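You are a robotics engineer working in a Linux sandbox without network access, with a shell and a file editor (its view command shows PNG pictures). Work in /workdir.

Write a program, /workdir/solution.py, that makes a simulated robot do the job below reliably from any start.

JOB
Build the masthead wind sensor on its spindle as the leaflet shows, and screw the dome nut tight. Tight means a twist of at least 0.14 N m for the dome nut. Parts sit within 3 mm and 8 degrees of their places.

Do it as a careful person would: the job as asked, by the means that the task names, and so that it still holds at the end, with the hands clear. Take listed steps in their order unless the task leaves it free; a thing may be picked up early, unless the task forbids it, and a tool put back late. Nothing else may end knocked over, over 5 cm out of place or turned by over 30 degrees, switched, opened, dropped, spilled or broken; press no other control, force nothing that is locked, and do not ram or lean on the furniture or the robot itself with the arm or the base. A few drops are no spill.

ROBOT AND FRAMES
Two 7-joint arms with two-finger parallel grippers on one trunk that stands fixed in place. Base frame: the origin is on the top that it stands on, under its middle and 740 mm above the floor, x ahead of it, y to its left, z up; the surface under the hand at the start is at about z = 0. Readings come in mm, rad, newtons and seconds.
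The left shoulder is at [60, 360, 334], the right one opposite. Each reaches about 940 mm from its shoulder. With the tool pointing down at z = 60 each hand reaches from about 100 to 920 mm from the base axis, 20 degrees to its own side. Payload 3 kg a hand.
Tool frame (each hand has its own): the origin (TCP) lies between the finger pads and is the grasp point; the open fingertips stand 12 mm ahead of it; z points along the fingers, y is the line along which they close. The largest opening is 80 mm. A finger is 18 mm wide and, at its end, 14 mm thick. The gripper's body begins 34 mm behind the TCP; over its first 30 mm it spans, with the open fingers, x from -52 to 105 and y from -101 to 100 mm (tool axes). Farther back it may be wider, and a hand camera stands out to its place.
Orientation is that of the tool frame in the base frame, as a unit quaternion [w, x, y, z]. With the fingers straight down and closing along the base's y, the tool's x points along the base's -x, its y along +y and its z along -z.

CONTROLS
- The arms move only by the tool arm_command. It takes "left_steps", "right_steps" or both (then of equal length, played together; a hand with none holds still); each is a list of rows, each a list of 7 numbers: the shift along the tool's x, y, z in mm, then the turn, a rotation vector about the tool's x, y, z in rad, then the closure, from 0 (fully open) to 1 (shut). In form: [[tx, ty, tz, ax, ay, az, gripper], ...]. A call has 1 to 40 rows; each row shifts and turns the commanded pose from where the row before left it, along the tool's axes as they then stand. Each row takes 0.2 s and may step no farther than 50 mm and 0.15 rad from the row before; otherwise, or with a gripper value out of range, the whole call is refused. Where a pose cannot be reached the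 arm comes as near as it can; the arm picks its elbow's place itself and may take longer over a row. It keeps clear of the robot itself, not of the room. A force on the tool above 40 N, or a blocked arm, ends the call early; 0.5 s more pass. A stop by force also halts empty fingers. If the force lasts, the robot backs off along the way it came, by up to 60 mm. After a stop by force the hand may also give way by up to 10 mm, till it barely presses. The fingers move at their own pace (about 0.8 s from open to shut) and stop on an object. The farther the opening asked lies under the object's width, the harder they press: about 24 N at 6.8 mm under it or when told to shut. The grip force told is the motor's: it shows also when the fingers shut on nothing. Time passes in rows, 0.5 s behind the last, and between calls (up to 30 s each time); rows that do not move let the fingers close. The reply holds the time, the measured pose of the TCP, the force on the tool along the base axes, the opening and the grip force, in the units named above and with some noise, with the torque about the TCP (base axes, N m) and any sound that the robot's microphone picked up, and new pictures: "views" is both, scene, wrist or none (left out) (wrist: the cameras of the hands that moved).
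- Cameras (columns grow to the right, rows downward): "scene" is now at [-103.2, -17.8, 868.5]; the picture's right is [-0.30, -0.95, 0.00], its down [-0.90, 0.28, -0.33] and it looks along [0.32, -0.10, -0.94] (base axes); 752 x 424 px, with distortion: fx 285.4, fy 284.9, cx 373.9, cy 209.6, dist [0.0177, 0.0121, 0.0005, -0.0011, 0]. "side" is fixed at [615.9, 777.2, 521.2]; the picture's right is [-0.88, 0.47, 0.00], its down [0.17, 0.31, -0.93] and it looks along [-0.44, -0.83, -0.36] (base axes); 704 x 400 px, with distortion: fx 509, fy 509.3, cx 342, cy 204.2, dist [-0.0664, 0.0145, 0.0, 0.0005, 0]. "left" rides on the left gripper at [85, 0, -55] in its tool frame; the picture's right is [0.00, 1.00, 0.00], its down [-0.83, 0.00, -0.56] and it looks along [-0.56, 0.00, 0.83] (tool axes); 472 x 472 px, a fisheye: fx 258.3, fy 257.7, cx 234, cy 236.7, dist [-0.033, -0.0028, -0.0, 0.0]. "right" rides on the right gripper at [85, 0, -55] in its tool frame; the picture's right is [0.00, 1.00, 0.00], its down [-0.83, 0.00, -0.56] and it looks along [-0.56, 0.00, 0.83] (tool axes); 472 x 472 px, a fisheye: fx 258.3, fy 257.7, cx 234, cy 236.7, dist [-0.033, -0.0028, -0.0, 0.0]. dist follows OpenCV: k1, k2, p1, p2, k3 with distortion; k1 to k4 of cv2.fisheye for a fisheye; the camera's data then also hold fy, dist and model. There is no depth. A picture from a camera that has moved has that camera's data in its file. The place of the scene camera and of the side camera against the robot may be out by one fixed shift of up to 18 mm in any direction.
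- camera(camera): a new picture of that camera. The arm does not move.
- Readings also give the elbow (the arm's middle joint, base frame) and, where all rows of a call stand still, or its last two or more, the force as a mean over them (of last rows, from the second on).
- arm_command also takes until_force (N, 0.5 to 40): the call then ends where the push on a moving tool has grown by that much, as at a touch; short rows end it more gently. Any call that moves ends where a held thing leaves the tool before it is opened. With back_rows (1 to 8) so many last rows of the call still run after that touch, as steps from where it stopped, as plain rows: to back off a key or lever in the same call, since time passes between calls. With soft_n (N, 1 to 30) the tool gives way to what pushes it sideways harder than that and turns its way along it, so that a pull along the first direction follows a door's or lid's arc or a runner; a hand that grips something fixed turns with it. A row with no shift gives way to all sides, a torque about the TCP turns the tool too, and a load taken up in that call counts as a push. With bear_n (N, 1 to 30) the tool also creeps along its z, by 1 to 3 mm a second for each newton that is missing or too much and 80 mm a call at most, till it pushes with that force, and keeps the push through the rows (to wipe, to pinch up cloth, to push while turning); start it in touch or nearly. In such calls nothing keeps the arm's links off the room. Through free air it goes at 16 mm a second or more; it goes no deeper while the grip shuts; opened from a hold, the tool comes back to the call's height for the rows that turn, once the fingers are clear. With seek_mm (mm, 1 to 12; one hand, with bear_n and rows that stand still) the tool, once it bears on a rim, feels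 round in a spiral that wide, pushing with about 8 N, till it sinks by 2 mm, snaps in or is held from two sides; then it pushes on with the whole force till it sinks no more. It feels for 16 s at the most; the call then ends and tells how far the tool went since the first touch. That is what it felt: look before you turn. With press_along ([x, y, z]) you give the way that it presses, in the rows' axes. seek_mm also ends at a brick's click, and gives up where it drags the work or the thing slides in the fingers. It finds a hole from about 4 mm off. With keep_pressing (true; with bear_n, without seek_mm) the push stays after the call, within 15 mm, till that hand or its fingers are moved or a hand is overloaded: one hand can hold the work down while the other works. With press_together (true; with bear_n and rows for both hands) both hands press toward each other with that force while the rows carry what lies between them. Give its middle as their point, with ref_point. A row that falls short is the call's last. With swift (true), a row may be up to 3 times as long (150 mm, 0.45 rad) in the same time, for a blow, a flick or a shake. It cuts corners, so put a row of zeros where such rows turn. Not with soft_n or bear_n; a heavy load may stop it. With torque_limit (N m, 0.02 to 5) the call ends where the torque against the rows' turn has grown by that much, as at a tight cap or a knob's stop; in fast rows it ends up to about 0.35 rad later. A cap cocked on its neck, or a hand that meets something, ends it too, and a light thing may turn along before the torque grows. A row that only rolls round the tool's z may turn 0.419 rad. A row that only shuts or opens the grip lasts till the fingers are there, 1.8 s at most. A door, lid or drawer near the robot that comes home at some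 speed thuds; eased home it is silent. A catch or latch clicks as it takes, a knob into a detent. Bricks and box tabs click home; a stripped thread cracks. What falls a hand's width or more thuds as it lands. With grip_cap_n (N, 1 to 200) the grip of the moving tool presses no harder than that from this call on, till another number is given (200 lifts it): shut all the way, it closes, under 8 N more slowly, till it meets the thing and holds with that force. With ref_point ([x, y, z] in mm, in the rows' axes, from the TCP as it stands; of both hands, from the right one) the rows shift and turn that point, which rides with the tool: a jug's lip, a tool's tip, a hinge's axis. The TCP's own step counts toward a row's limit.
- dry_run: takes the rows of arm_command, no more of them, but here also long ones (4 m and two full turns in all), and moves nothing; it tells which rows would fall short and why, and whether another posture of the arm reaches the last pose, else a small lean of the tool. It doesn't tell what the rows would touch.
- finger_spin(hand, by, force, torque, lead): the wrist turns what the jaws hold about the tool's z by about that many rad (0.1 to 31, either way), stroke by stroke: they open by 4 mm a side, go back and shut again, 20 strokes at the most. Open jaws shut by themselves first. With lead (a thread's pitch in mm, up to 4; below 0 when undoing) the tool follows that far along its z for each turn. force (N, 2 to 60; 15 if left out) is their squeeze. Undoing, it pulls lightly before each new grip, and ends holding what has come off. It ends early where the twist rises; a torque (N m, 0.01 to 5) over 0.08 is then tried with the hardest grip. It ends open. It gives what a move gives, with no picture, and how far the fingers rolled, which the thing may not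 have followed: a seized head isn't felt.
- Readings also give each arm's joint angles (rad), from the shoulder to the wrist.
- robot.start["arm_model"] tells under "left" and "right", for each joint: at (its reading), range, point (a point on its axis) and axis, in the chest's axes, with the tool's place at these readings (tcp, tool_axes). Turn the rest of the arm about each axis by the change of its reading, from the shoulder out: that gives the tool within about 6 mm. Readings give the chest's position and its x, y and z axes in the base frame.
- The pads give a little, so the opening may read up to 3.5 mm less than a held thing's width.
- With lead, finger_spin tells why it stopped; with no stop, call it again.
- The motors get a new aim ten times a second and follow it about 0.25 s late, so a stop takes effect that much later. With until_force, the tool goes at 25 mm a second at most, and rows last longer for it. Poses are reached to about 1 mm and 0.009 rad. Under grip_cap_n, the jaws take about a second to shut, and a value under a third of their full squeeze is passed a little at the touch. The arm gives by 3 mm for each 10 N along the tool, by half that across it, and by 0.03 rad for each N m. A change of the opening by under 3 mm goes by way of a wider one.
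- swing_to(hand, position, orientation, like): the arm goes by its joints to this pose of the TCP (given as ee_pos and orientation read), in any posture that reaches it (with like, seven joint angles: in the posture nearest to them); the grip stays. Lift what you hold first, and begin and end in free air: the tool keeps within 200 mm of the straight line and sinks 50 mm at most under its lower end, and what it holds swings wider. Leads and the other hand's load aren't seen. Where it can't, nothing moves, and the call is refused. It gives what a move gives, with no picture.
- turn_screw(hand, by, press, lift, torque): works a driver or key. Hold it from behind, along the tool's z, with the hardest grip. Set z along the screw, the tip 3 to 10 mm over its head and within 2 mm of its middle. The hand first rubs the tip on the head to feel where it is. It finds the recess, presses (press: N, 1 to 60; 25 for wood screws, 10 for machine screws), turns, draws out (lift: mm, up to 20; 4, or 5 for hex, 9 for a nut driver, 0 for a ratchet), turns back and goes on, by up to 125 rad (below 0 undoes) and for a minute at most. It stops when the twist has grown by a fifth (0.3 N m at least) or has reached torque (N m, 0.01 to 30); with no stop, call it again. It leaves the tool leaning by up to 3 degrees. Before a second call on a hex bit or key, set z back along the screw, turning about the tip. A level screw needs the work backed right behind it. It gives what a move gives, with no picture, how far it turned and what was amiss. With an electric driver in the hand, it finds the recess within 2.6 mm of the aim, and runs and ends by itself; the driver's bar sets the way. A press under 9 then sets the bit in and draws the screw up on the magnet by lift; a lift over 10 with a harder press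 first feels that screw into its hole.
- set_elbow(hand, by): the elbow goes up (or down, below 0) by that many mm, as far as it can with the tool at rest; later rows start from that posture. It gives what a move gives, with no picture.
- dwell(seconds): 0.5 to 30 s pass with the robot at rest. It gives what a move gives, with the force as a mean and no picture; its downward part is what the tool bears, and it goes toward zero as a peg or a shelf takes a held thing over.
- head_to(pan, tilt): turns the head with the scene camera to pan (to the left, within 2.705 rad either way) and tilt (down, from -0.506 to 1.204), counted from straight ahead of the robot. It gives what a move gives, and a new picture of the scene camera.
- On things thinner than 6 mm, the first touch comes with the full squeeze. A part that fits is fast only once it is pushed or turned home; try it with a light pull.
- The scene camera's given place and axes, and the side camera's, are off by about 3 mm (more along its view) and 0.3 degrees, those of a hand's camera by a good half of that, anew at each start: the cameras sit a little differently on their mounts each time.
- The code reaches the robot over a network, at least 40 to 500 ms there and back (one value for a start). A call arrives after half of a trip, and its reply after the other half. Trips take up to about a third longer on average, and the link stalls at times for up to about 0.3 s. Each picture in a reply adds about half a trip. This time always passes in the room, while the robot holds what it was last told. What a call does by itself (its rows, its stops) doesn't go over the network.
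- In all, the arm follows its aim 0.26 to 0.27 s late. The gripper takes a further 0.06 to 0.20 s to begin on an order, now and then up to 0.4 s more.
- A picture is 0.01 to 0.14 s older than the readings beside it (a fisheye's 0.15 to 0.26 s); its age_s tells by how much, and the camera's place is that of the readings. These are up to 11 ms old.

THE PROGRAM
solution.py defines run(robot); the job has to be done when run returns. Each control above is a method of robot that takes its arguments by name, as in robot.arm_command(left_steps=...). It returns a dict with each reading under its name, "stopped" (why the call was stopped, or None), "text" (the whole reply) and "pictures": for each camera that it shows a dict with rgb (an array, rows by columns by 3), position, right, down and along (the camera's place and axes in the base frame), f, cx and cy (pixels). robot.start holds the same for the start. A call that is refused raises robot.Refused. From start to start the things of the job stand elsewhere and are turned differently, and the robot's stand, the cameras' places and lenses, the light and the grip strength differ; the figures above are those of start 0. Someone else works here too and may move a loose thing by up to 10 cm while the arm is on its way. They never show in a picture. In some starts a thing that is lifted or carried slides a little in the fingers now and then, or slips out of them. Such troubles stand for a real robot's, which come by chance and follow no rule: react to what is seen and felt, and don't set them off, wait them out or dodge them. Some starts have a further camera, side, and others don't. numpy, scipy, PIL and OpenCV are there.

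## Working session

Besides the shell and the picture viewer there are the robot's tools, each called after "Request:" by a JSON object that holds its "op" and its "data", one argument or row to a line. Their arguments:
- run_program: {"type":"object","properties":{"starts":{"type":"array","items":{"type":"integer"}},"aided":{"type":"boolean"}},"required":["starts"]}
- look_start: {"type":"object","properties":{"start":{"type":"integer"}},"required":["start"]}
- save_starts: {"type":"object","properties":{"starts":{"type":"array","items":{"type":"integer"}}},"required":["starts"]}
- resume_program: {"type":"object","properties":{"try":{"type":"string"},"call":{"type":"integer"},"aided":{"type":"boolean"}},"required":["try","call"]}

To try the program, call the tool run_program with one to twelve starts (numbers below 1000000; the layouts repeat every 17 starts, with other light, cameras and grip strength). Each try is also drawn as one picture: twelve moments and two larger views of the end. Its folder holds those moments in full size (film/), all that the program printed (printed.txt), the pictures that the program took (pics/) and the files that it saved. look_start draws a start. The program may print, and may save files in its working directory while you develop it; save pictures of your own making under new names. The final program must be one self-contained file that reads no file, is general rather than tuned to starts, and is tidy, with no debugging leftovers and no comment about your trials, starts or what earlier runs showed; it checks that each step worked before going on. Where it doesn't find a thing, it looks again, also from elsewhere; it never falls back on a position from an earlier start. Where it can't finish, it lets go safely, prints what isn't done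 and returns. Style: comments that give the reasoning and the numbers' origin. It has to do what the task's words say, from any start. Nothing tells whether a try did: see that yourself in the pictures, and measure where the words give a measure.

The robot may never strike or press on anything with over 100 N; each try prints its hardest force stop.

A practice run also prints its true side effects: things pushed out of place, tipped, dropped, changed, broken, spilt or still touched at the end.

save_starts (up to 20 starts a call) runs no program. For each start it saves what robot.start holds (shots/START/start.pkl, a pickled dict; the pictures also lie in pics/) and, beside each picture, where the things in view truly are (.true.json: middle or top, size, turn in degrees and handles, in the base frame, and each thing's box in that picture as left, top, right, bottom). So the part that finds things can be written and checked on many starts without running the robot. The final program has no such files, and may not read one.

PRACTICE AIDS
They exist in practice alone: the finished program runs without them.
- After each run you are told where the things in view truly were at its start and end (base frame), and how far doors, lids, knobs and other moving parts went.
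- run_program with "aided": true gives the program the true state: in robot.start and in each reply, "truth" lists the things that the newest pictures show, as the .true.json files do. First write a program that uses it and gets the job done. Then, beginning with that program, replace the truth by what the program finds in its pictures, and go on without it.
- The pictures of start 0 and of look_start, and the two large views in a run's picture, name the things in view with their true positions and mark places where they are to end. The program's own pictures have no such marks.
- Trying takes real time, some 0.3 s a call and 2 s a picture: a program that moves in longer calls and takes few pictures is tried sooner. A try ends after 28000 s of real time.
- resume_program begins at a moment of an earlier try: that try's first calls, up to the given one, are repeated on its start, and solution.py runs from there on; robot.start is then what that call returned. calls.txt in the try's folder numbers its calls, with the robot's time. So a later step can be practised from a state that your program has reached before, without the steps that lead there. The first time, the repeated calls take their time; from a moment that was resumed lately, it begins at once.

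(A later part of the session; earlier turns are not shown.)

Request:
{"op": "run_program", "data": {
  "starts": [79,80,81,82]
}}

```text
start 79: the program ran to its end; ended at 1466 s after 493 calls; force stops 0; side effects: none; picture: runs/045_start79/film.png
truly, at the start (base frame, mm): vane hub middle [300.0, 150.0, 15.0], turned 167.0 degrees; spacer collar middle [87.0, -55.0, 8.0], turned -99.0 degrees; cup hub middle [311.0, -227.0, 15.0], turned 75.0 degrees; tail fin middle [268.0, 272.0, 34.0], turned 0.0 degrees; nose weight middle [388.0, 6.0, 7.0], turned -141.0 degrees; cup arm middle [260.0, -161.0, 7.0], turned 4.0 degrees; cup arm middle [413.0, -97.0, 7.0], turned 27.0 degrees; cup arm middle [113.0, -182.0, 7.0], turned 67.0 degrees; dome nut middle [392.0, 102.0, 11.0], turned -73.0 degrees; leaflet middle [578.0, 91.0, 133.0], turned -95.0 degrees
truly, at the end (base frame, mm): vane hub middle [270.0, -20.0, 77.0], turned -94.0 degrees; spacer collar middle [270.0, -20.0, 99.0], turned -1.0 degrees; cup hub middle [270.0, -20.0, 122.0], turned 59.0 degrees; tail fin middle [276.0, 52.0, 88.0], turned 86.0 degrees; nose weight middle [268.0, -58.0, 80.0], turned -94.0 degrees; cup arm middle [286.0, -60.0, 130.0], turned -61.0 degrees; cup arm middle [227.0, -14.0, 130.0], turned 179.0 degrees; cup arm middle [297.0, 14.0, 130.0], turned 59.0 degrees; dome nut middle [270.0, -20.0, 147.0], turned -69.0 degrees
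The vane hub is mounted.
The nose weight is mounted.
The tail fin is mounted.
Setback: the spacer collar cannot be mounted as it is held now
The spacer collar is mounted.
Setback: the cup hub is not where it was
Setback: the cup hub slipped in the fingers
Setback: the cup hub slipped in the fingers
The cup hub is mounted.
The cup arm 1 is mounted.
The cup arm 2 is mounted.
The cup arm 3 is mounted.
The sensor is built; the dome nut is tight at 0.41 N m.

start 80: the program ran to its end; ended at 1039 s after 436 calls; force stops 1, the hardest at 43 N; side effects: none; picture: runs/045_start80/film.png
truly, at the start (base frame, mm): vane hub middle [155.0, 46.0, 15.0], turned -151.0 degrees; spacer collar middle [321.0, -107.0, 8.0], turned 32.0 degrees; cup hub middle [192.0, -217.0, 15.0], turned 115.0 degrees; tail fin middle [268.0, 322.0, 34.0], turned 0.0 degrees; nose weight middle [378.0, 77.0, 7.0], turned -4.0 degrees; cup arm middle [234.0, -46.0, 7.0], turned -154.0 degrees; cup arm middle [139.0, -69.0, 7.0], turned -76.0 degrees; cup arm middle [441.0, -139.0, 7.0], turned 86.0 degrees; dome nut middle [98.0, 124.0, 11.0], turned -7.0 degrees; leaflet middle [596.0, -44.0, 133.0], turned -97.0 degrees
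truly, at the end (base frame, mm): vane hub middle [270.0, 30.0, 77.0], turned -90.0 degrees; spacer collar middle [270.0, 30.0, 99.0], turned 90.0 degrees; cup hub middle [270.0, 30.0, 122.0], turned 60.0 degrees; tail fin middle [270.0, 102.0, 88.0], turned 90.0 degrees; nose weight middle [270.0, -8.0, 80.0], turned -90.0 degrees; cup arm middle [296.0, 64.0, 130.0], turned 60.0 degrees; cup arm middle [287.0, -10.0, 130.0], turned -60.0 degrees; cup arm middle [227.0, 35.0, 130.0], turned -180.0 degrees; dome nut middle [270.0, 30.0, 147.0], turned -59.0 degrees
The vane hub is mounted.
The nose weight is mounted.
The tail fin is mounted.
Setback: the spacer collar is not where it was
The spacer collar is mounted.
The cup hub is mounted.
The cup arm 1 is mounted.
The cup arm 2 is mounted.
The cup arm 3 is mounted.
Warning: the force on the tool passed its limit at 43 N (the readings are from after the stop); the commanded pose is now the measured one
The sensor is built; the dome nut is tight at 0.38 N m.

start 81: the program ran to its end; ended at 1204 s after 493 calls; force stops 0; side effects: none; picture: runs/045_start81/film.png
truly, at the start (base frame, mm): vane hub middle [207.0, 142.0, 15.0], turned 164.0 degrees; spacer collar middle [470.0, 313.0, 8.0], turned 133.0 degrees; cup hub middle [320.0, 196.0, 15.0], turned -73.0 degrees; tail fin middle [318.0, 322.0, 34.0], turned 0.0 degrees; nose weight middle [127.0, 237.0, 7.0], turned -126.0 degrees; cup arm middle [247.0, -54.0, 7.0], turned 80.0 degrees; cup arm middle [115.0, 58.0, 7.0], turned -123.0 degrees; cup arm middle [386.0, -77.0, 7.0], turned -80.0 degrees; dome nut middle [296.0, 115.0, 11.0], turned -109.0 degrees; leaflet middle [648.0, 7.0, 133.0], turned -87.0 degrees
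truly, at the end (base frame, mm): vane hub middle [320.0, 30.0, 77.0], turned -87.0 degrees; spacer collar middle [320.0, 30.0, 99.0], turned 75.0 degrees; cup hub middle [320.0, 30.0, 122.0], turned -65.0 degrees; tail fin middle [317.0, 102.0, 88.0], turned 93.0 degrees; nose weight middle [322.0, -8.0, 80.0], turned -87.0 degrees; cup arm middle [333.0, -11.0, 130.0], turned -65.0 degrees; cup arm middle [278.0, 40.0, 130.0], turned 175.0 degrees; cup arm middle [349.0, 62.0, 130.0], turned 55.0 degrees; dome nut middle [320.0, 30.0, 147.0], turned -116.0 degrees
The vane hub is mounted.
The nose weight is mounted.
The tail fin is mounted.
The nose weight is mounted.
The spacer collar is mounted.
The cup hub is mounted.
The cup arm 1 is mounted.
The cup arm 2 is mounted.
The cup arm 3 is mounted.
The sensor is built; the dome nut is tight at 0.59 N m.

start 82: the program ran to its end; ended at 704 s after 307 calls; force stops 0; side effects: none; picture: runs/045_start82/film.png
truly, at the start (base frame, mm): vane hub middle [398.0, 318.0, 15.0], turned 174.0 degrees; spacer collar middle [155.0, 138.0, 8.0], turned -129.0 degrees; cup hub middle [157.0, 241.0, 15.0], turned 42.0 degrees; tail fin middle [268.0, 422.0, 34.0], turned 0.0 degrees; nose weight middle [311.0, 112.0, 10.0], turned 136.0 degrees; cup arm middle [329.0, 16.0, 7.0], turned 46.0 degrees; cup arm middle [186.0, -252.0, 7.0], turned -60.0 degrees; cup arm middle [416.0, 81.0, 7.0], turned 94.0 degrees; dome nut middle [196.0, -7.0, 11.0], turned -57.0 degrees; leaflet middle [549.0, 84.0, 133.0], turned -88.0 degrees
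truly, at the end (base frame, mm): vane hub middle [270.0, 130.0, 77.0], turned 71.0 degrees; spacer collar middle [155.0, 138.0, 8.0], turned -129.0 degrees; cup hub middle [157.0, 241.0, 15.0], turned 42.0 degrees; tail fin middle [293.0, 199.0, 88.0], turned 71.0 degrees; nose weight middle [258.0, 95.0, 80.0], turned -109.0 degrees; cup arm middle [329.0, 16.0, 7.0], turned 46.0 degrees; cup arm middle [186.0, -252.0, 7.0], turned -60.0 degrees; cup arm middle [529.0, -271.0, 7.0], turned 120.0 degrees; dome nut middle [196.0, -7.0, 11.0], turned -57.0 degrees
The vane hub is mounted.
The nose weight is mounted.
The tail fin is mounted.
The nose weight is mounted.
Setback: no free way for the left arm
Setback: no free way for the left arm
Setback: no free way for the left arm
Setback: no free way for the left arm
Setback: no free way for the left arm
Setback: no free way for the left arm
Setback: no free way for the left arm
Setback: no free way for the left arm
Setback: no free way for the left arm
Setback: no free way for the left arm
Setback: no free way for the left arm
Setback: no free way for the left arm
Setback: no free way for the left arm
Setback: no free way for the left arm
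Not done: mounting the spacer collar, mounting the cup hub, mounting the cup arm 1, mounting the cup arm 2, mounting the cup arm 3, mounting the dome nut, tightening the dome nut.
```

```bash
cd /workdir; md5sum solution.py; cp -r src /tmp/src_v2; for r in 045_start82 045_start80; do python3 - $r <<'E'
import sys
L = [l.split() for l in open(f'runs/{sys.argv[1]}/calls.txt')]
out = []; last = 0
for n, t, _, name, *r in L:
    out.append(f"{n}:{name[:2] if name != 'finger_spin' else 'SPIN'}{float(t) - last:.0f}"); last = float(t)
print(sys.argv[1], ' '.join(out[-75:]))
E
done; ls runs/045_start82/pics | tail
```

```text
250f1ab0b8aab8eca4403a22e7276eaf  solution.py
045_start82 232:sw2 233:sw4 234:sw2 235:sw2 236:dw1 237:ca0 238:sw3 239:sw2 240:sw2 241:dw1 242:ca0 243:ar8 244:sw5 245:sw2 246:sw2 247:sw2 248:dw1 249:ca0 250:ar1 251:ar3 252:ar1 253:ar2 254:sw2 255:sw2 256:sw2 257:sw2 258:sw3 259:sw2 260:sw1 261:dw1 262:ca0 263:ca0 264:ar2 265:ar6 266:ar16 267:ar1 268:ar2 269:dw1 270:ca0 271:ca0 272:sw3 273:sw2 274:sw2 275:sw3 276:sw2 277:dw1 278:ca0 279:sw3 280:sw2 281:sw2 282:dw1 283:ca0 284:ar3 285:sw2 286:sw2 287:dw1 288:ca0 289:ar1 290:ar5 291:ar1 292:ar1 293:ar1 294:ar1 295:ar2 296:sw3 297:sw2 298:dw1 299:ca0 300:sw3 301:sw2 302:sw2 303:dw1 304:ca0 305:ar10 306:sw33
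045_start80 362:ar6 363:dw1 364:ca0 365:ca0 366:ar1 367:ar2 368:ar1 369:ar1 370:ar3 371:sw2 372:sw2 373:sw2 374:sw2 375:sw2 376:sw3 377:dw1 378:ca0 379:ca0 380:ar2 381:ar4 382:ar1 383:ar1 384:dw1 385:ca0 386:ca0 387:sw10 388:ar1 389:sw3 390:dw1 391:ca0 392:ar1 393:ar2 394:ar2 395:ar1 396:sw2 397:sw2 398:sw3 399:dw1 400:ca0 401:ca0 402:ar1 403:ar2 404:ar5 405:sw2 406:SPIN4 407:ar1 408:SPIN30 409:ar1 410:SPIN30 411:ar1 412:SPIN31 413:ar1 414:SPIN30 415:ar1 416:SPIN30 417:ar1 418:SPIN37 419:ar1 420:ar1 421:ar1 422:ar1 423:ar1 424:ar1 425:ar1 426:sw4 427:sw3 428:dw1 429:ca0 430:sw3 431:sw3 432:dw1 433:ca0 434:sw3 435:sw2 436:sw2
317_left.json
317_left.png
322_left.json
322_left.png
327_left.json
327_left.png
339_left.json
339_left.png
344_left.json
344_left.png
```

View /workdir/runs/045_start82/film.png

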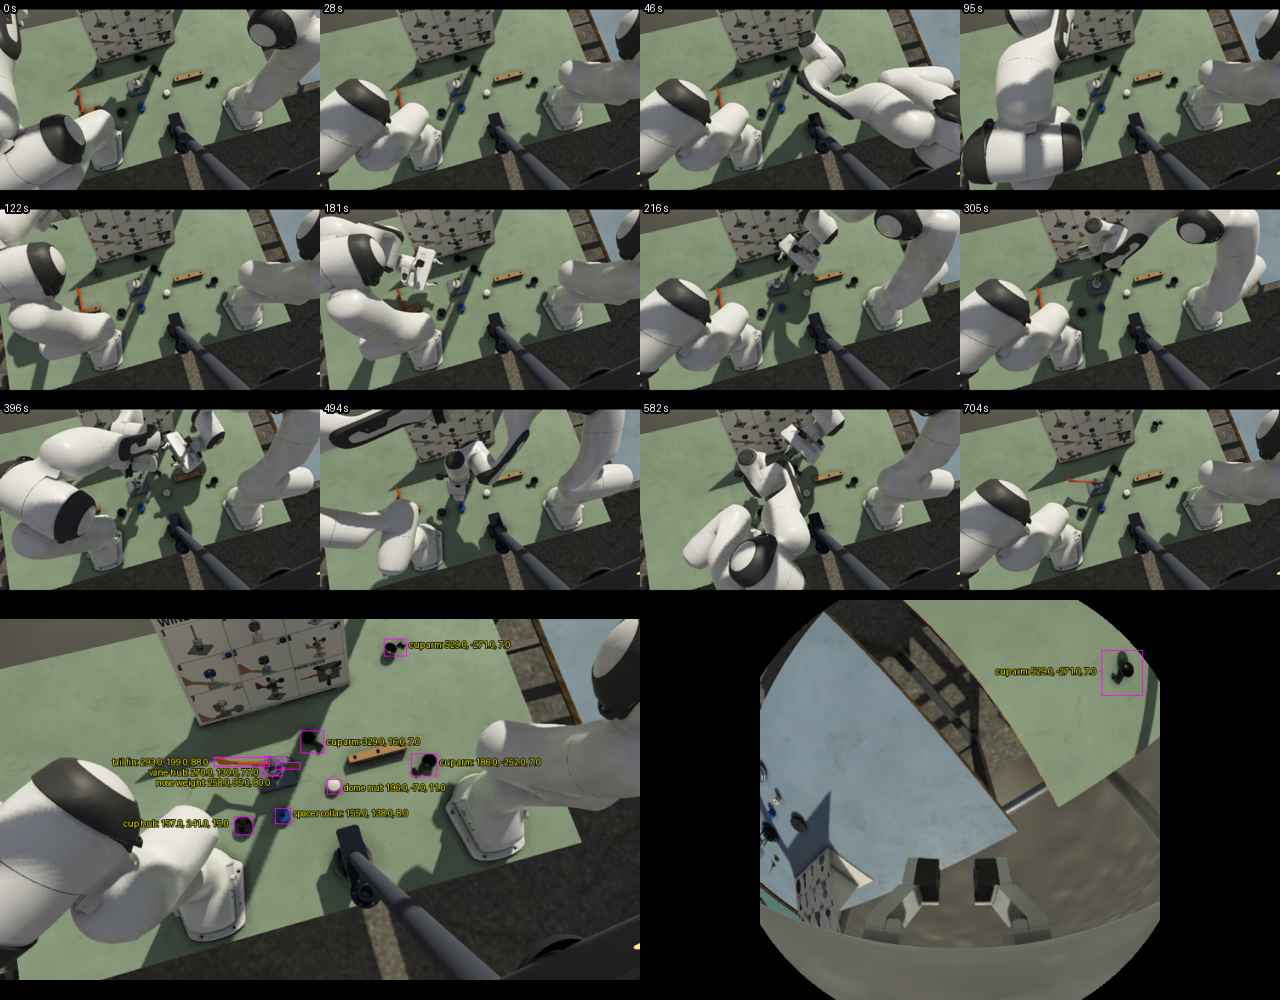

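```bash
cd /workdir; ls; wc -l src/*.py; md5sum solution.py /tmp/final_v2.py; ls -d runs/* 2>/dev/null | tail -5
```

```text
build.py
dev
exp
pics
runs
shots
solution.py
src
start0
v
   119 src/a_geom.py
   178 src/b_shapes.py
   271 src/c_sight.py
   389 src/d_arm.py
   254 src/e_look.py
   271 src/f_hands.py
   162 src/g_carry.py
   521 src/h_job.py
  2165 total
250f1ab0b8aab8eca4403a22e7276eaf  solution.py
250f1ab0b8aab8eca4403a22e7276eaf  /tmp/final_v2.py
runs/044_start78
runs/045_start79
runs/045_start80
runs/045_start81
runs/045_start82
```

```bash
cd /workdir; cat src/d_arm.py
```

```text
# ---------------------------------------------------------------------------------------------
# The arms: kinematics, what they must keep clear of, and ways from pose to pose
# ---------------------------------------------------------------------------------------------
# Balls round a gripper (tool frame x, y, z, radius), for its distance from the other arm.
HAND_BALLS = np.array([(0, y, -72, 46) for y in (-75, -25, 25, 75)] + [(0, y, -12, 30) for y in (-45, 0, 45)]
                      + [(90, 0, -68, 26), (45, 0, -85, 20), (-36, 0, -62, 30), (0, 70, -125, 30), (0, -70, -125, 30)], float)
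# Elbow-up postures to start the search from; the left arm is the right one's mirror image.
SEEDS = np.array([[*upper, roll, 1.2, spin] for roll, spin in ((0, -0.8), (1.3, -2.3), (-1.3, 0.8)) for upper in (
    (0.5, 0.2, 0.2, 2.3), (1.3, 0.6, -0.8, 2.3), (-0.3, 0.6, 1.0, 2.3), (-0.6, -0.8, 1.5, 2.5), (1.8, -0.8, -1.5, 2.5))])

REST = np.array([-0.65, -0.25, 0., 2.3, 0., 1.1, 0.])       # turned out over its own end of the bench
CRUISE = 32.        # mm: in free air a hand stays over the tallest part, wherever that may have been moved to


class Arm:
    def __init__(self, name, model, chest):
        self.name, self.side = name, 1 if name == 'left' else -1
        self.at, (self.lo, self.hi) = np.array(model['at']), np.array(model['range']).T
        self.point, self.axis = apply(chest, model['point']), unit(np.array(model['axis']) @ chest[:3, :3].T)
        self.tool = chest @ pose(np.array(model['tool_axes']).T, model['tcp'])
        self.skew = np.cross(np.eye(3), self.axis[:, None])
        # Balls round the links (joint, middle, radius). The forearm's last stretch is cranked inward.
        P, A, tcp, z = self.point, self.axis, self.tool[:3, 3], self.tool[:3, 2]
        up, fore, crank = unit(P[2] - P[1]), A[4] * np.sign(A[4] @ (P[4] - P[3])), -self.side * A[5]
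        balls = [(0, P[1] + 60 * A[1], 72), (0, P[1] - 60 * A[1], 72), (1, P[1] + 110 * up, 66), (1, P[1] + 200 * up, 66),
                 (2, P[1] + 265 * up, 66), (2, P[3] + 55 * A[3], 62), (2, P[3] - 55 * A[3], 62), (3, P[4] - 325 * fore, 66),
                 (4, P[4] - 260 * fore, 62), (4, P[4] - 200 * fore + 15 * crank, 62), (4, P[4] - 140 * fore + 65 * crank, 48),
                 (4, P[4] - 70 * fore + 85 * crank, 45), (4, P[4] + 75 * crank, 60), (5, P[4], 60),
                 (5, tcp - 207 * z, 52), (5, tcp - 250 * z, 54), (6, tcp - 160 * z, 48)]
        self.link_balls = len(balls)
        balls += [(6, apply(self.tool, b[:3]), b[3]) for b in HAND_BALLS]
        self.ball_joint, self.ball_middle, self.radius = [np.array(c) for c in zip(*balls)]
        self.closure = 0.
        self.seat = np.zeros(6)                             # how its camera's seat differs from the nominal one
        self.part, self.held, self.width = None, None, 0.   # what it holds, that thing's pose in the tool, its width
        self.exit = None                                    # the pose to back out to from a tight place
        self.claim = None                                   # postures that the other arm must leave room for
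        self.shunned = []                                   # postures that the robot refused to swing to
        self.trail = []                                     # the last postures that it has come by

    def frames(self, q):
        """For each posture, how each joint has moved what lies beyond it since the model's own posture."""
        d = (np.atleast_2d(q) - self.at)[..., None, None]
        R = np.eye(3) + np.sin(d) * self.skew + (1 - np.cos(d)) * (self.skew @ self.skew)
        F = np.zeros(R.shape[:2] + (4, 4))
        F[..., :3, :3], F[..., :3, 3], F[..., 3, 3] = R, self.point - (R @ self.point[..., None])[..., 0], 1
        for j in range(1, 7):
            F[:, j] = F[:, j - 1] @ F[:, j]
        return F

    def fk(self, q):
        return self.frames(q)[:, 6] @ self.tool

    def balls(self, q):
        F = self.frames(q)[:, self.ball_joint]
        return (F[..., :3, :3] @ self.ball_middle[..., None])[..., 0] + F[..., :3, 3]

    def gap_to(self, middles, radius, parked=False):
        """The least distance of each set of balls from this arm, as it stands or is about to move."""
        return np.min([(norm(middles[:, :, None] - own, axis=-1) - radius[:, None] - self.radius).min((1, 2))
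                       for own in self.balls(REST if parked else self.q if self.claim is None else self.claim)], 0)

    def gap_beside(self, path, other_q):
        """Like gap_to along a path, for hands that are meant to meet: they count only at its end."""
        gaps = norm(self.balls(path)[:, :, None] - self.other.balls(other_q), axis=-1) - self.radius[:, None] - self.other.radius
        gaps[:-1, self.link_balls - 1:, self.link_balls - 1:] = np.inf
        return min(gaps.min() - 5, gaps[-1].min() - 20)

    def slack(self, q):
        return np.minimum(q - self.lo, self.hi - q).min(-1)

    def ik(self, T, q, rounds, shun_limits=0.):
        """Damped least squares, many poses at once. Without shun_limits it moves the joints least,
        as the robot does in rows. 300 mm weigh as much as 1 rad."""
        q, T = np.array(np.atleast_2d(q), float), T.reshape(-1, 4, 4)
        for it in range(rounds + 1):
            F = self.frames(q)
            now = F[:, 6] @ self.tool
            e = np.c_[(T[:, :3, 3] - now[:, :3, 3]) / 300, rotvec(T[:, :3, :3] @ now[:, :3, :3].transpose(0, 2, 1))]
            miss = norm(e, axis=1)
            if it == rounds or (miss.max() < 1e-4 and not shun_limits):
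                return q, miss
            axis = (F[..., :3, :3] @ self.axis[..., None])[..., 0]
            point = (F[..., :3, :3] @ self.point[..., None])[..., 0] + F[..., :3, 3]
            J = np.concatenate([np.cross(axis, now[:, None, :3, 3] - point) / 300, axis], 2)
            e *= np.minimum(1, 0.5 / (miss + 1e-9))[:, None]
            push = shun_limits * (it < rounds - 4) * (np.exp((self.lo - q) / 0.25) - np.exp((q - self.hi) / 0.25))
            free = np.ones_like(q)
            for _ in range(2):          # a second time without the joints that press on their stops
                Jf = J * free[..., None]
                Jt = Jf.transpose(0, 2, 1)
                dq = free * push + (Jf @ np.linalg.solve(Jt @ Jf + 1e-3 * np.eye(6), e[..., None] - Jt @ push[..., None]))[..., 0]
                free = free * ~(((q >= self.hi) & (dq > 0)) | ((q <= self.lo) & (dq < 0)))
                if free.all():
                    break
            q = np.clip(q + dq * np.minimum(1, 0.5 / (np.abs(dq).max(1) + 1e-9))[:, None], self.lo, self.hi)

    def follow(self, q, poses):
        """The postures that straight rows through these poses lead to; None if they can't be followed."""
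        out, T = [q], self.fk(q)[0]
        for goal in poses:
            w, d = rotvec(T[:3, :3].T @ goal[:3, :3]), goal[:3, 3] - T[:3, 3]
            n = int(max(norm(d) / 12, norm(w) / 0.07)) + 1
            for a in np.arange(1, n + 1) / n:
                (q,), miss = self.ik(pose(T[:3, :3] @ rot(w * a), T[:3, 3] + a * d), out[-1], 4)
                if miss[0] > 3e-3 or self.slack(q) < 0.04 or np.abs(q - out[-1]).max() > 0.35:
                    return None
                out.append(q)
            T = goal
        return np.array(out)


class Room:
    """Named clouds of points, each with the margin that is to be kept from it."""

    def __init__(self):
        self.things, self.merged = {}, {}

    def put(self, name, points, margin):
        self.things[name], self.merged = (np.asarray(points, float), margin), {}

    def forget(self, name):
        self.things.pop(name, None)
        self.merged = {}

    def cloud(self, skip=()):
        if skip not in self.merged:
            use = [thing for name, thing in self.things.items() if name not in skip]
            points = np.vstack([p for p, _ in use])
            self.merged[skip] = points, np.concatenate([np.full(len(p), float(m)) for p, m in use]), cKDTree(points)
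        return self.merged[skip]

    def hand_gap(self, T, opening, skip=(), far=12., floor=0.):
        """How far a gripper at each of these poses is from breaking a margin (mm, at most `far`)."""
        (points, margins, _), (mid, half), T = self.cloud(skip), hand_boxes(opening), T.reshape(-1, 4, 4)
        corners = (mid[:, None] + half[:, None] * CORNERS).reshape(-1, 3)
        height = T[:, 2, :3] @ corners.T + T[:, 2, 3:] - floor
        # The fingertips are meant to come close to the bench; the rest keeps 3 mm off.
        gap = np.where(corners[:, 2] > -10, 8 * height - 4, height - 3).min(1, initial=far)
        centre = T[:, :3, 3] - 70 * T[:, :3, 2]
        for first in range(0, len(T), 100):
            c = centre[first:first + 100]
            i, j = np.nonzero((c * c).sum(1)[:, None] + (points * points).sum(1) - 2 * c @ points.T < (135 + far + margins) ** 2)
            i += first
            local = np.einsum('nk,nkj->nj', points[j] - T[i, :3, 3], T[i, :3, :3]).astype(np.float32)
            least = np.full(len(i), 1e3, np.float32)
            for m, h in zip(mid.astype(np.float32), half.astype(np.float32)):
                x, y, z = (np.abs(local - m) - h).T
                outside = np.sqrt(np.maximum(x, 0) ** 2 + np.maximum(y, 0) ** 2 + np.maximum(z, 0) ** 2)
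                least = np.minimum(least, outside + np.minimum(np.maximum(np.maximum(x, y), z), 0))
            np.minimum.at(gap, i, least - margins[j])
        return gap

    def ball_gap(self, middles, radius, skip=()):
        _, margins, tree = self.cloud(skip)
        d, j = tree.query(middles.reshape(-1, 3), distance_upper_bound=140)
        d = (d - np.append(margins, 0)[j]).reshape(middles.shape[:-1])
        return (np.minimum(d, middles[..., 2]) - radius).min(-1)


class Setback(Exception):
    """A step didn't go as planned; the caller looks again and tries anew."""


class Mover:
    def __init__(self, robot):
        self.robot, self.room, self.random = robot, Room(), np.random.default_rng(0)
        chest = pose(np.array(robot.start['chest axes']).T, robot.start['chest position'])
        self.arms = self.left, self.right = [Arm(n, robot.start['arm_model'][n], chest) for n in ('left', 'right')]
        self.left.other, self.right.other = self.right, self.left
        self.note(robot.start, *self.arms)
        # The robot's own fixed parts: the camera stand between the arms, its head, the arms' feet.
        # The robot itself lets no hand come nearer to a foot than about 24 mm.
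        stand = [tube_cloud((0, 0, 0), (0, 0, 66), 49, 8), tube_cloud((0, 0, 66), (0, 0, 90), 34, 10),
                 box_cloud((-118, 72), (-26, 26), (90, 107), 7), tube_cloud((-5, 0, 107), (-140, 0, 800), 20, 14)]
        self.room.put('stand', np.vstack(stand), 3.5)
        self.room.put('head', tube_cloud((-90, 0, 780), (-90, 0, 1000), 130, 40), 20)
        for name, y in (('left foot', 360), ('right foot', -360)):
            foot = [tube_cloud((60, y, 0), (60, y, 140), 76, 14), tube_cloud((60, y, 140), (60, y, 230), 58, 16),
                    box_cloud((-95, 60), (y - 96, y + 96), (0, 60), 20)]
            self.room.put(name, np.vstack(foot), 24)

    def note(self, reply, *unsure):
        """Take in a reply's readings. Rows go on from the commanded pose (`aim`), not from the
        measured one (`T`); where the robot chose its own end, the measured pose stands in for it."""
        if 'limit' in (reply.get('stopped') or ''):
            print('Warning:', reply['stopped'])
        for arm in self.arms:
            if arm.name + '_ee_pos' in reply:
                w, x, y, z = reply[arm.name + '_orientation']
                arm.T = pose(Rotation.from_quat([x, y, z, w]).as_matrix(), reply[arm.name + '_ee_pos'])
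                arm.q, arm.opening = np.array(reply[arm.name + '_joint angles']), reply[arm.name + '_opening']
                arm.torque = np.array(reply[arm.name + '_torque'])
                arm.force = np.array(reply[arm.name + '_force'])  #D
                if arm in unsure:
                    arm.aim = arm.T
        return reply

    def pictures(self, *arms):
        """A picture is up to 0.26 s old, so the arms rest first; their readings then place the cameras."""
        self.note(self.robot.dwell(seconds=0.5))
        grippers = [(a.T, a.opening) for a in self.arms]
        links = [ball for a in self.arms for ball in zip(a.balls(a.q)[0, :a.link_balls], a.radius)]
        return [View(self.robot.camera(camera=a.name)['pictures'][a.name], a.T @ CAMERA, a.seat, grippers, links) for a in arms]

    # -- clearance ----------------------------------------------------------------------------
    def arm_gap(self, arm, q, parked=False):
        """The least distance of the links from the room, the arm's own shoulder and the other arm
        (as it stands, or as it would stand if parked)."""
        C, r, n = arm.balls(q), arm.radius, arm.link_balls
        gaps = [self.room.ball_gap(C[:, 2:8], r[2:8] + 6, (arm.name + ' foot',)), self.room.ball_gap(C[:, 8:n], r[8:n] + 3),
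                (norm(C[:, 12:, None] - C[:, None, :4], axis=-1) - r[12:, None] - r[:4]).min((1, 2)) - 10,
                # Nothing is known of the room beyond the bench, so the arm stays over it.
                (np.minimum(np.minimum(C[..., 0] + 330, 800 - C[..., 0]), 860 - np.abs(C[..., 1])) - r).min(1),
                arm.other.gap_to(C, r, parked) - 15]
        return np.min(gaps + [100 * norm(np.atleast_2d(q) - bad, axis=1) - 25 for bad in arm.shunned], 0)

    def gap(self, arm, q):
        """The least distance of the links, the hand and its load from anything, in free air."""
        T = arm.fk(q)
        gap = np.minimum(self.arm_gap(arm, q), self.room.hand_gap(T, arm.opening, floor=CRUISE))
        if arm.part:
            load = apply(arm.held, arm.part.shape.cloud[::2]) @ T[:, :3, :3].transpose(0, 2, 1) + T[:, None, :3, 3]
            gap = np.min([gap, self.room.ball_gap(load, 3.), load[..., 2].min(1) - CRUISE,
                          arm.other.gap_to(load[:, ::4], np.zeros(1))], 0)
        return gap

    def postures(self, arm, T, parked=False):
        """For each pose the best posture and its cost (infinite where there is none): near the
        present one, off the joints' stops, well clear of things, the elbow high and the wrist bent."""
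        _, first, again = np.unique(np.round(T.reshape(-1, 16), 2) + 0., axis=0, return_index=True, return_inverse=True)
        # Few poses get more seeds: in a tight spot, the elbow's place decides.
        T, more = T.reshape(-1, 4, 4)[first], np.tile(SEEDS, (min(4, 30 // len(first)), 1))
        seeds = np.vstack([arm.q, SEEDS, np.clip(more + self.random.normal(0, 0.5, more.shape), arm.lo, arm.hi)])
        q, miss = arm.ik(np.repeat(T, len(seeds), 0), np.tile(seeds, (len(T), 1)), 28, 0.4)
        slack, cost = arm.slack(q), np.full(len(q), np.inf)
        ok = np.flatnonzero((miss < 2e-3) & (slack > 0.08) & (q[:, 3] > 0.7))      # not stretched straight
        if len(ok):
            gap, elbow = self.arm_gap(arm, q[ok], parked), arm.balls(q[ok])[:, 5:7, 2].mean(1)
            drawbacks = (0.25 * np.abs(q[ok] - arm.q).max(1) + 4 * np.maximum(0, 0.4 - slack[ok]) + np.maximum(0, 30 - gap) / 30
                         + np.maximum(0, 560 - elbow) / 250 + np.clip(0.4 - q[ok, 5], 0, 0.6))
            cost[ok] = np.where(gap > 3, drawbacks, np.inf)
        best = (cost.reshape(len(T), -1).argmin(1) + len(seeds) * np.arange(len(T)))[again.ravel()]
        return q[best], cost[best]

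    # -- ways through free air ----------------------------------------------------------------
    def clear_along(self, arm, q, ends):
        """A way keeps 10 mm beyond all margins, save near an end that is tighter than that itself."""
        for part in (q[2::5], q):       # a quick look first
            if len(part):
                p = arm.fk(part)[:, :3, 3]
                need = np.min([np.minimum(10, gap - 1 + 0.1 * norm(p - end, axis=1)) for end, gap in ends], 0)
                if (self.gap(arm, part) < need).any():
                    return False
        return True

    def route(self, arm, goal):
        """The shortest chain of straight joint moves to the goal, checked lazily. Ways over the two
        ends and back along the arm's trail are tried first, then ever more random postures near those."""
        ends = [(arm.fk(q)[0, :3, 3], self.gap(arm, q)[0]) for q in (arm.q, goal)]
        nodes, known = [arm.q, goal], {}
        for attempt in range(5):
            if attempt == 1:
                nodes += arm.trail
                for q in (arm.q, goal):
                    T = arm.fk(q)[0]
                    away = np.array([G for d in (60, 140, 240, 340) for G in (shift(0, 0, d) @ T, T @ shift(0, 0, -d))])
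                    found, miss = arm.ik(away, np.tile(q, (len(away), 1)), 15, 0.2)
                    nodes += list(found[(miss < 1e-2) & (arm.slack(found) > 0.08)])
            elif attempt > 1:
                a, b = np.array(nodes)[self.random.integers(len(nodes), size=(2, 60 * attempt))]
                q = a + (b - a) * self.random.random((len(a), 1)) + self.random.normal(0, 0.12 * attempt, a.shape)
                q = np.clip(q, arm.lo + 0.15, arm.hi - 0.15)
                nodes += list(q[(self.gap(arm, q) > 10) & (arm.fk(q)[:, 2, 2] < 0.3)][:12 * attempt])
            Q = np.array(nodes)
            P = arm.fk(Q)[:, :3, 3]
            cost = norm(Q[:, None] - Q, axis=2) + norm(P[:, None] - P, axis=2) / 150 + 0.3
            for _ in range(40 * attempt + 1):
                heap, done = [(0., [0])], set()
                while heap and heap[0][1][-1] != 1:
                    c, path = heapq.heappop(heap)
                    if path[-1] not in done:
                        done.add(path[-1])
                        for j in set(range(len(Q))) - done:
                            if known.get(frozenset((path[-1], j)), True):
                                heapq.heappush(heap, (c + cost[path[-1], j], path + [j]))
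                if not heap:
                    break
                path = heap[0][1]
                for i, j in zip(path, path[1:]):
                    if frozenset((i, j)) not in known:
                        steps = np.linspace(Q[i], Q[j], int(np.abs(Q[j] - Q[i]).max() / 0.035) + 2)
                        known[frozenset((i, j))] = self.clear_along(arm, steps, ends)
                    if not known[frozenset((i, j))]:
                        break
                else:
                    return Q[path]
        return None

    def swing(self, arm, q, T, halvings=3):
        """False if the robot refuses. With a nearly straight wrist it finds only short ways."""
        x, y, z, w = Rotation.from_matrix(T[:3, :3]).as_quat()
        try:
            reply = self.robot.swing_to(hand=arm.name, position=T[:3, 3].tolist(), orientation=[w, x, y, z], like=q.tolist())
        except self.robot.Refused:
            print('REFUSED', arm.name, halvings, arm.q, q, arm.other.q)  #D
            if not halvings:
                arm.shunned.append(q)
                return False
            half = (arm.q + q) / 2
            return self.swing(arm, half, arm.fk(half)[0], halvings - 1) and self.swing(arm, q, T, halvings - 1)
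        arm.aim = T
        self.note(reply, *(self.arms if reply['stopped'] else ()))
        self.feel(arm, reply['stopped'])
        if reply['stopped']:
            raise Setback(reply['stopped'])
        return True

    def travel(self, arm, q, T):
        """Go to pose T in posture q; False if no way is found. Swings are kept short (1.2 rad), so
        that the robot's own way is the one that was checked. A hand in a tight place never swings."""
        for _ in range(3):
            path = self.route(arm, q) if arm.exit is None and self.arm_gap(arm, q)[0] > 0 else None
            if path is None:
                break
            arm.trail = [*arm.trail, *path[:-1]][-6:]
            stops = [s for a, b in zip(path, path[1:]) for s in np.linspace(a, b, int(np.abs(b - a).max() / 1.2) + 2)[1:]]
            if all(self.swing(arm, s, arm.fk(s)[0]) for s in stops[:-1]) and self.swing(arm, q, T):
                return True
        return False

    def go_to_best(self, arm, poses, costs):
        """Travel to the best of these poses that can be reached; False if there is none."""
        order = np.argsort(costs, kind='stable')
        for first in range(0, min(len(order), 400), 20):
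            batch = order[first:first + 20]
            q, cost = self.postures(arm, poses[batch])
            if any(np.isfinite(cost[i]) and self.travel(arm, q[i], poses[batch[i]]) for i in np.argsort(cost + costs[batch])[:4]):
                return True
        return False

    def park(self, arm):
        """If the other arm bars the way, that one goes first."""
        for mover in (arm, arm.other, arm):
            if (np.abs(mover.q - REST).max() < 0.3 or self.travel(mover, REST, mover.fk(REST)[0])) and mover is arm:
                return
        raise Setback(f'no way to park the {arm.name} arm')

    # -- rows ---------------------------------------------------------------------------------
    def feel(self, arm, stopped=None):
        """The pads give by up to 3.5 mm. Jaws that have closed farther have lost their hold; once
        they are given time to shut, they tell whether the part is gone or only sits askew."""
        if arm.part and (arm.opening < arm.width - 4.5 or 'left the tool' in (stopped or '')):
            self.note(self.robot.arm_command(**{arm.name + '_steps': [[0.] * 6 + [1.]] * 5}, views='none'))
            part, arm.width = arm.part, arm.opening
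            print('slip', part.name, arm.opening, stopped)  #D
            if arm.opening < 1:
                arm.part, part.T, part.sure = None, arm.T @ arm.held, False
            raise Setback(f'the {part.name} slipped in the fingers')

    def command(self, arm, rows, **options):
        """Send the rows, 40 to a call. True if they ran to their end."""
        for first in range(0, len(rows), 40):
            reply = self.robot.arm_command(**{arm.name + '_steps': rows[first:first + 40]}, views='none', **options)
            self.note(reply, *([arm] if reply['stopped'] else []))
            self.feel(arm, reply['stopped'])
            if reply['stopped']:
                return False
        return True

    def move(self, arm, goal, step=20., spin=0.14, **options):
        """Straight rows to the goal, each within the robot's limits of 50 mm and 0.15 rad. True if they ran to their end."""
        w, d = rotvec(arm.aim[:3, :3].T @ goal[:3, :3]), goal[:3, 3] - arm.aim[:3, 3]
        n = int(max(norm(d) / step, norm(w) / spin)) + 1
        rows = [[*((arm.aim[:3, :3] @ rot(w * i / n)).T @ d / n).tolist(), *(w / n).tolist(), arm.closure] for i in range(n)]
        arm.aim = goal
        return self.command(arm, rows, **options)

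    def glide(self, arm, goal, **options):
        """A straight move that is to meet nothing."""
        if not self.move(arm, goal, **options) or apart(arm.T, goal)[0] > 4:
            arm.aim = arm.T
            raise Setback(f'the {arm.name} hand was held up on its way')

    def grip(self, arm, opening):
        closure = float(np.clip(1 - opening / 80, 0, 1))
        if closure != arm.closure:
            arm.closure = closure
            self.command(arm, [[0.] * 6 + [closure]])
```

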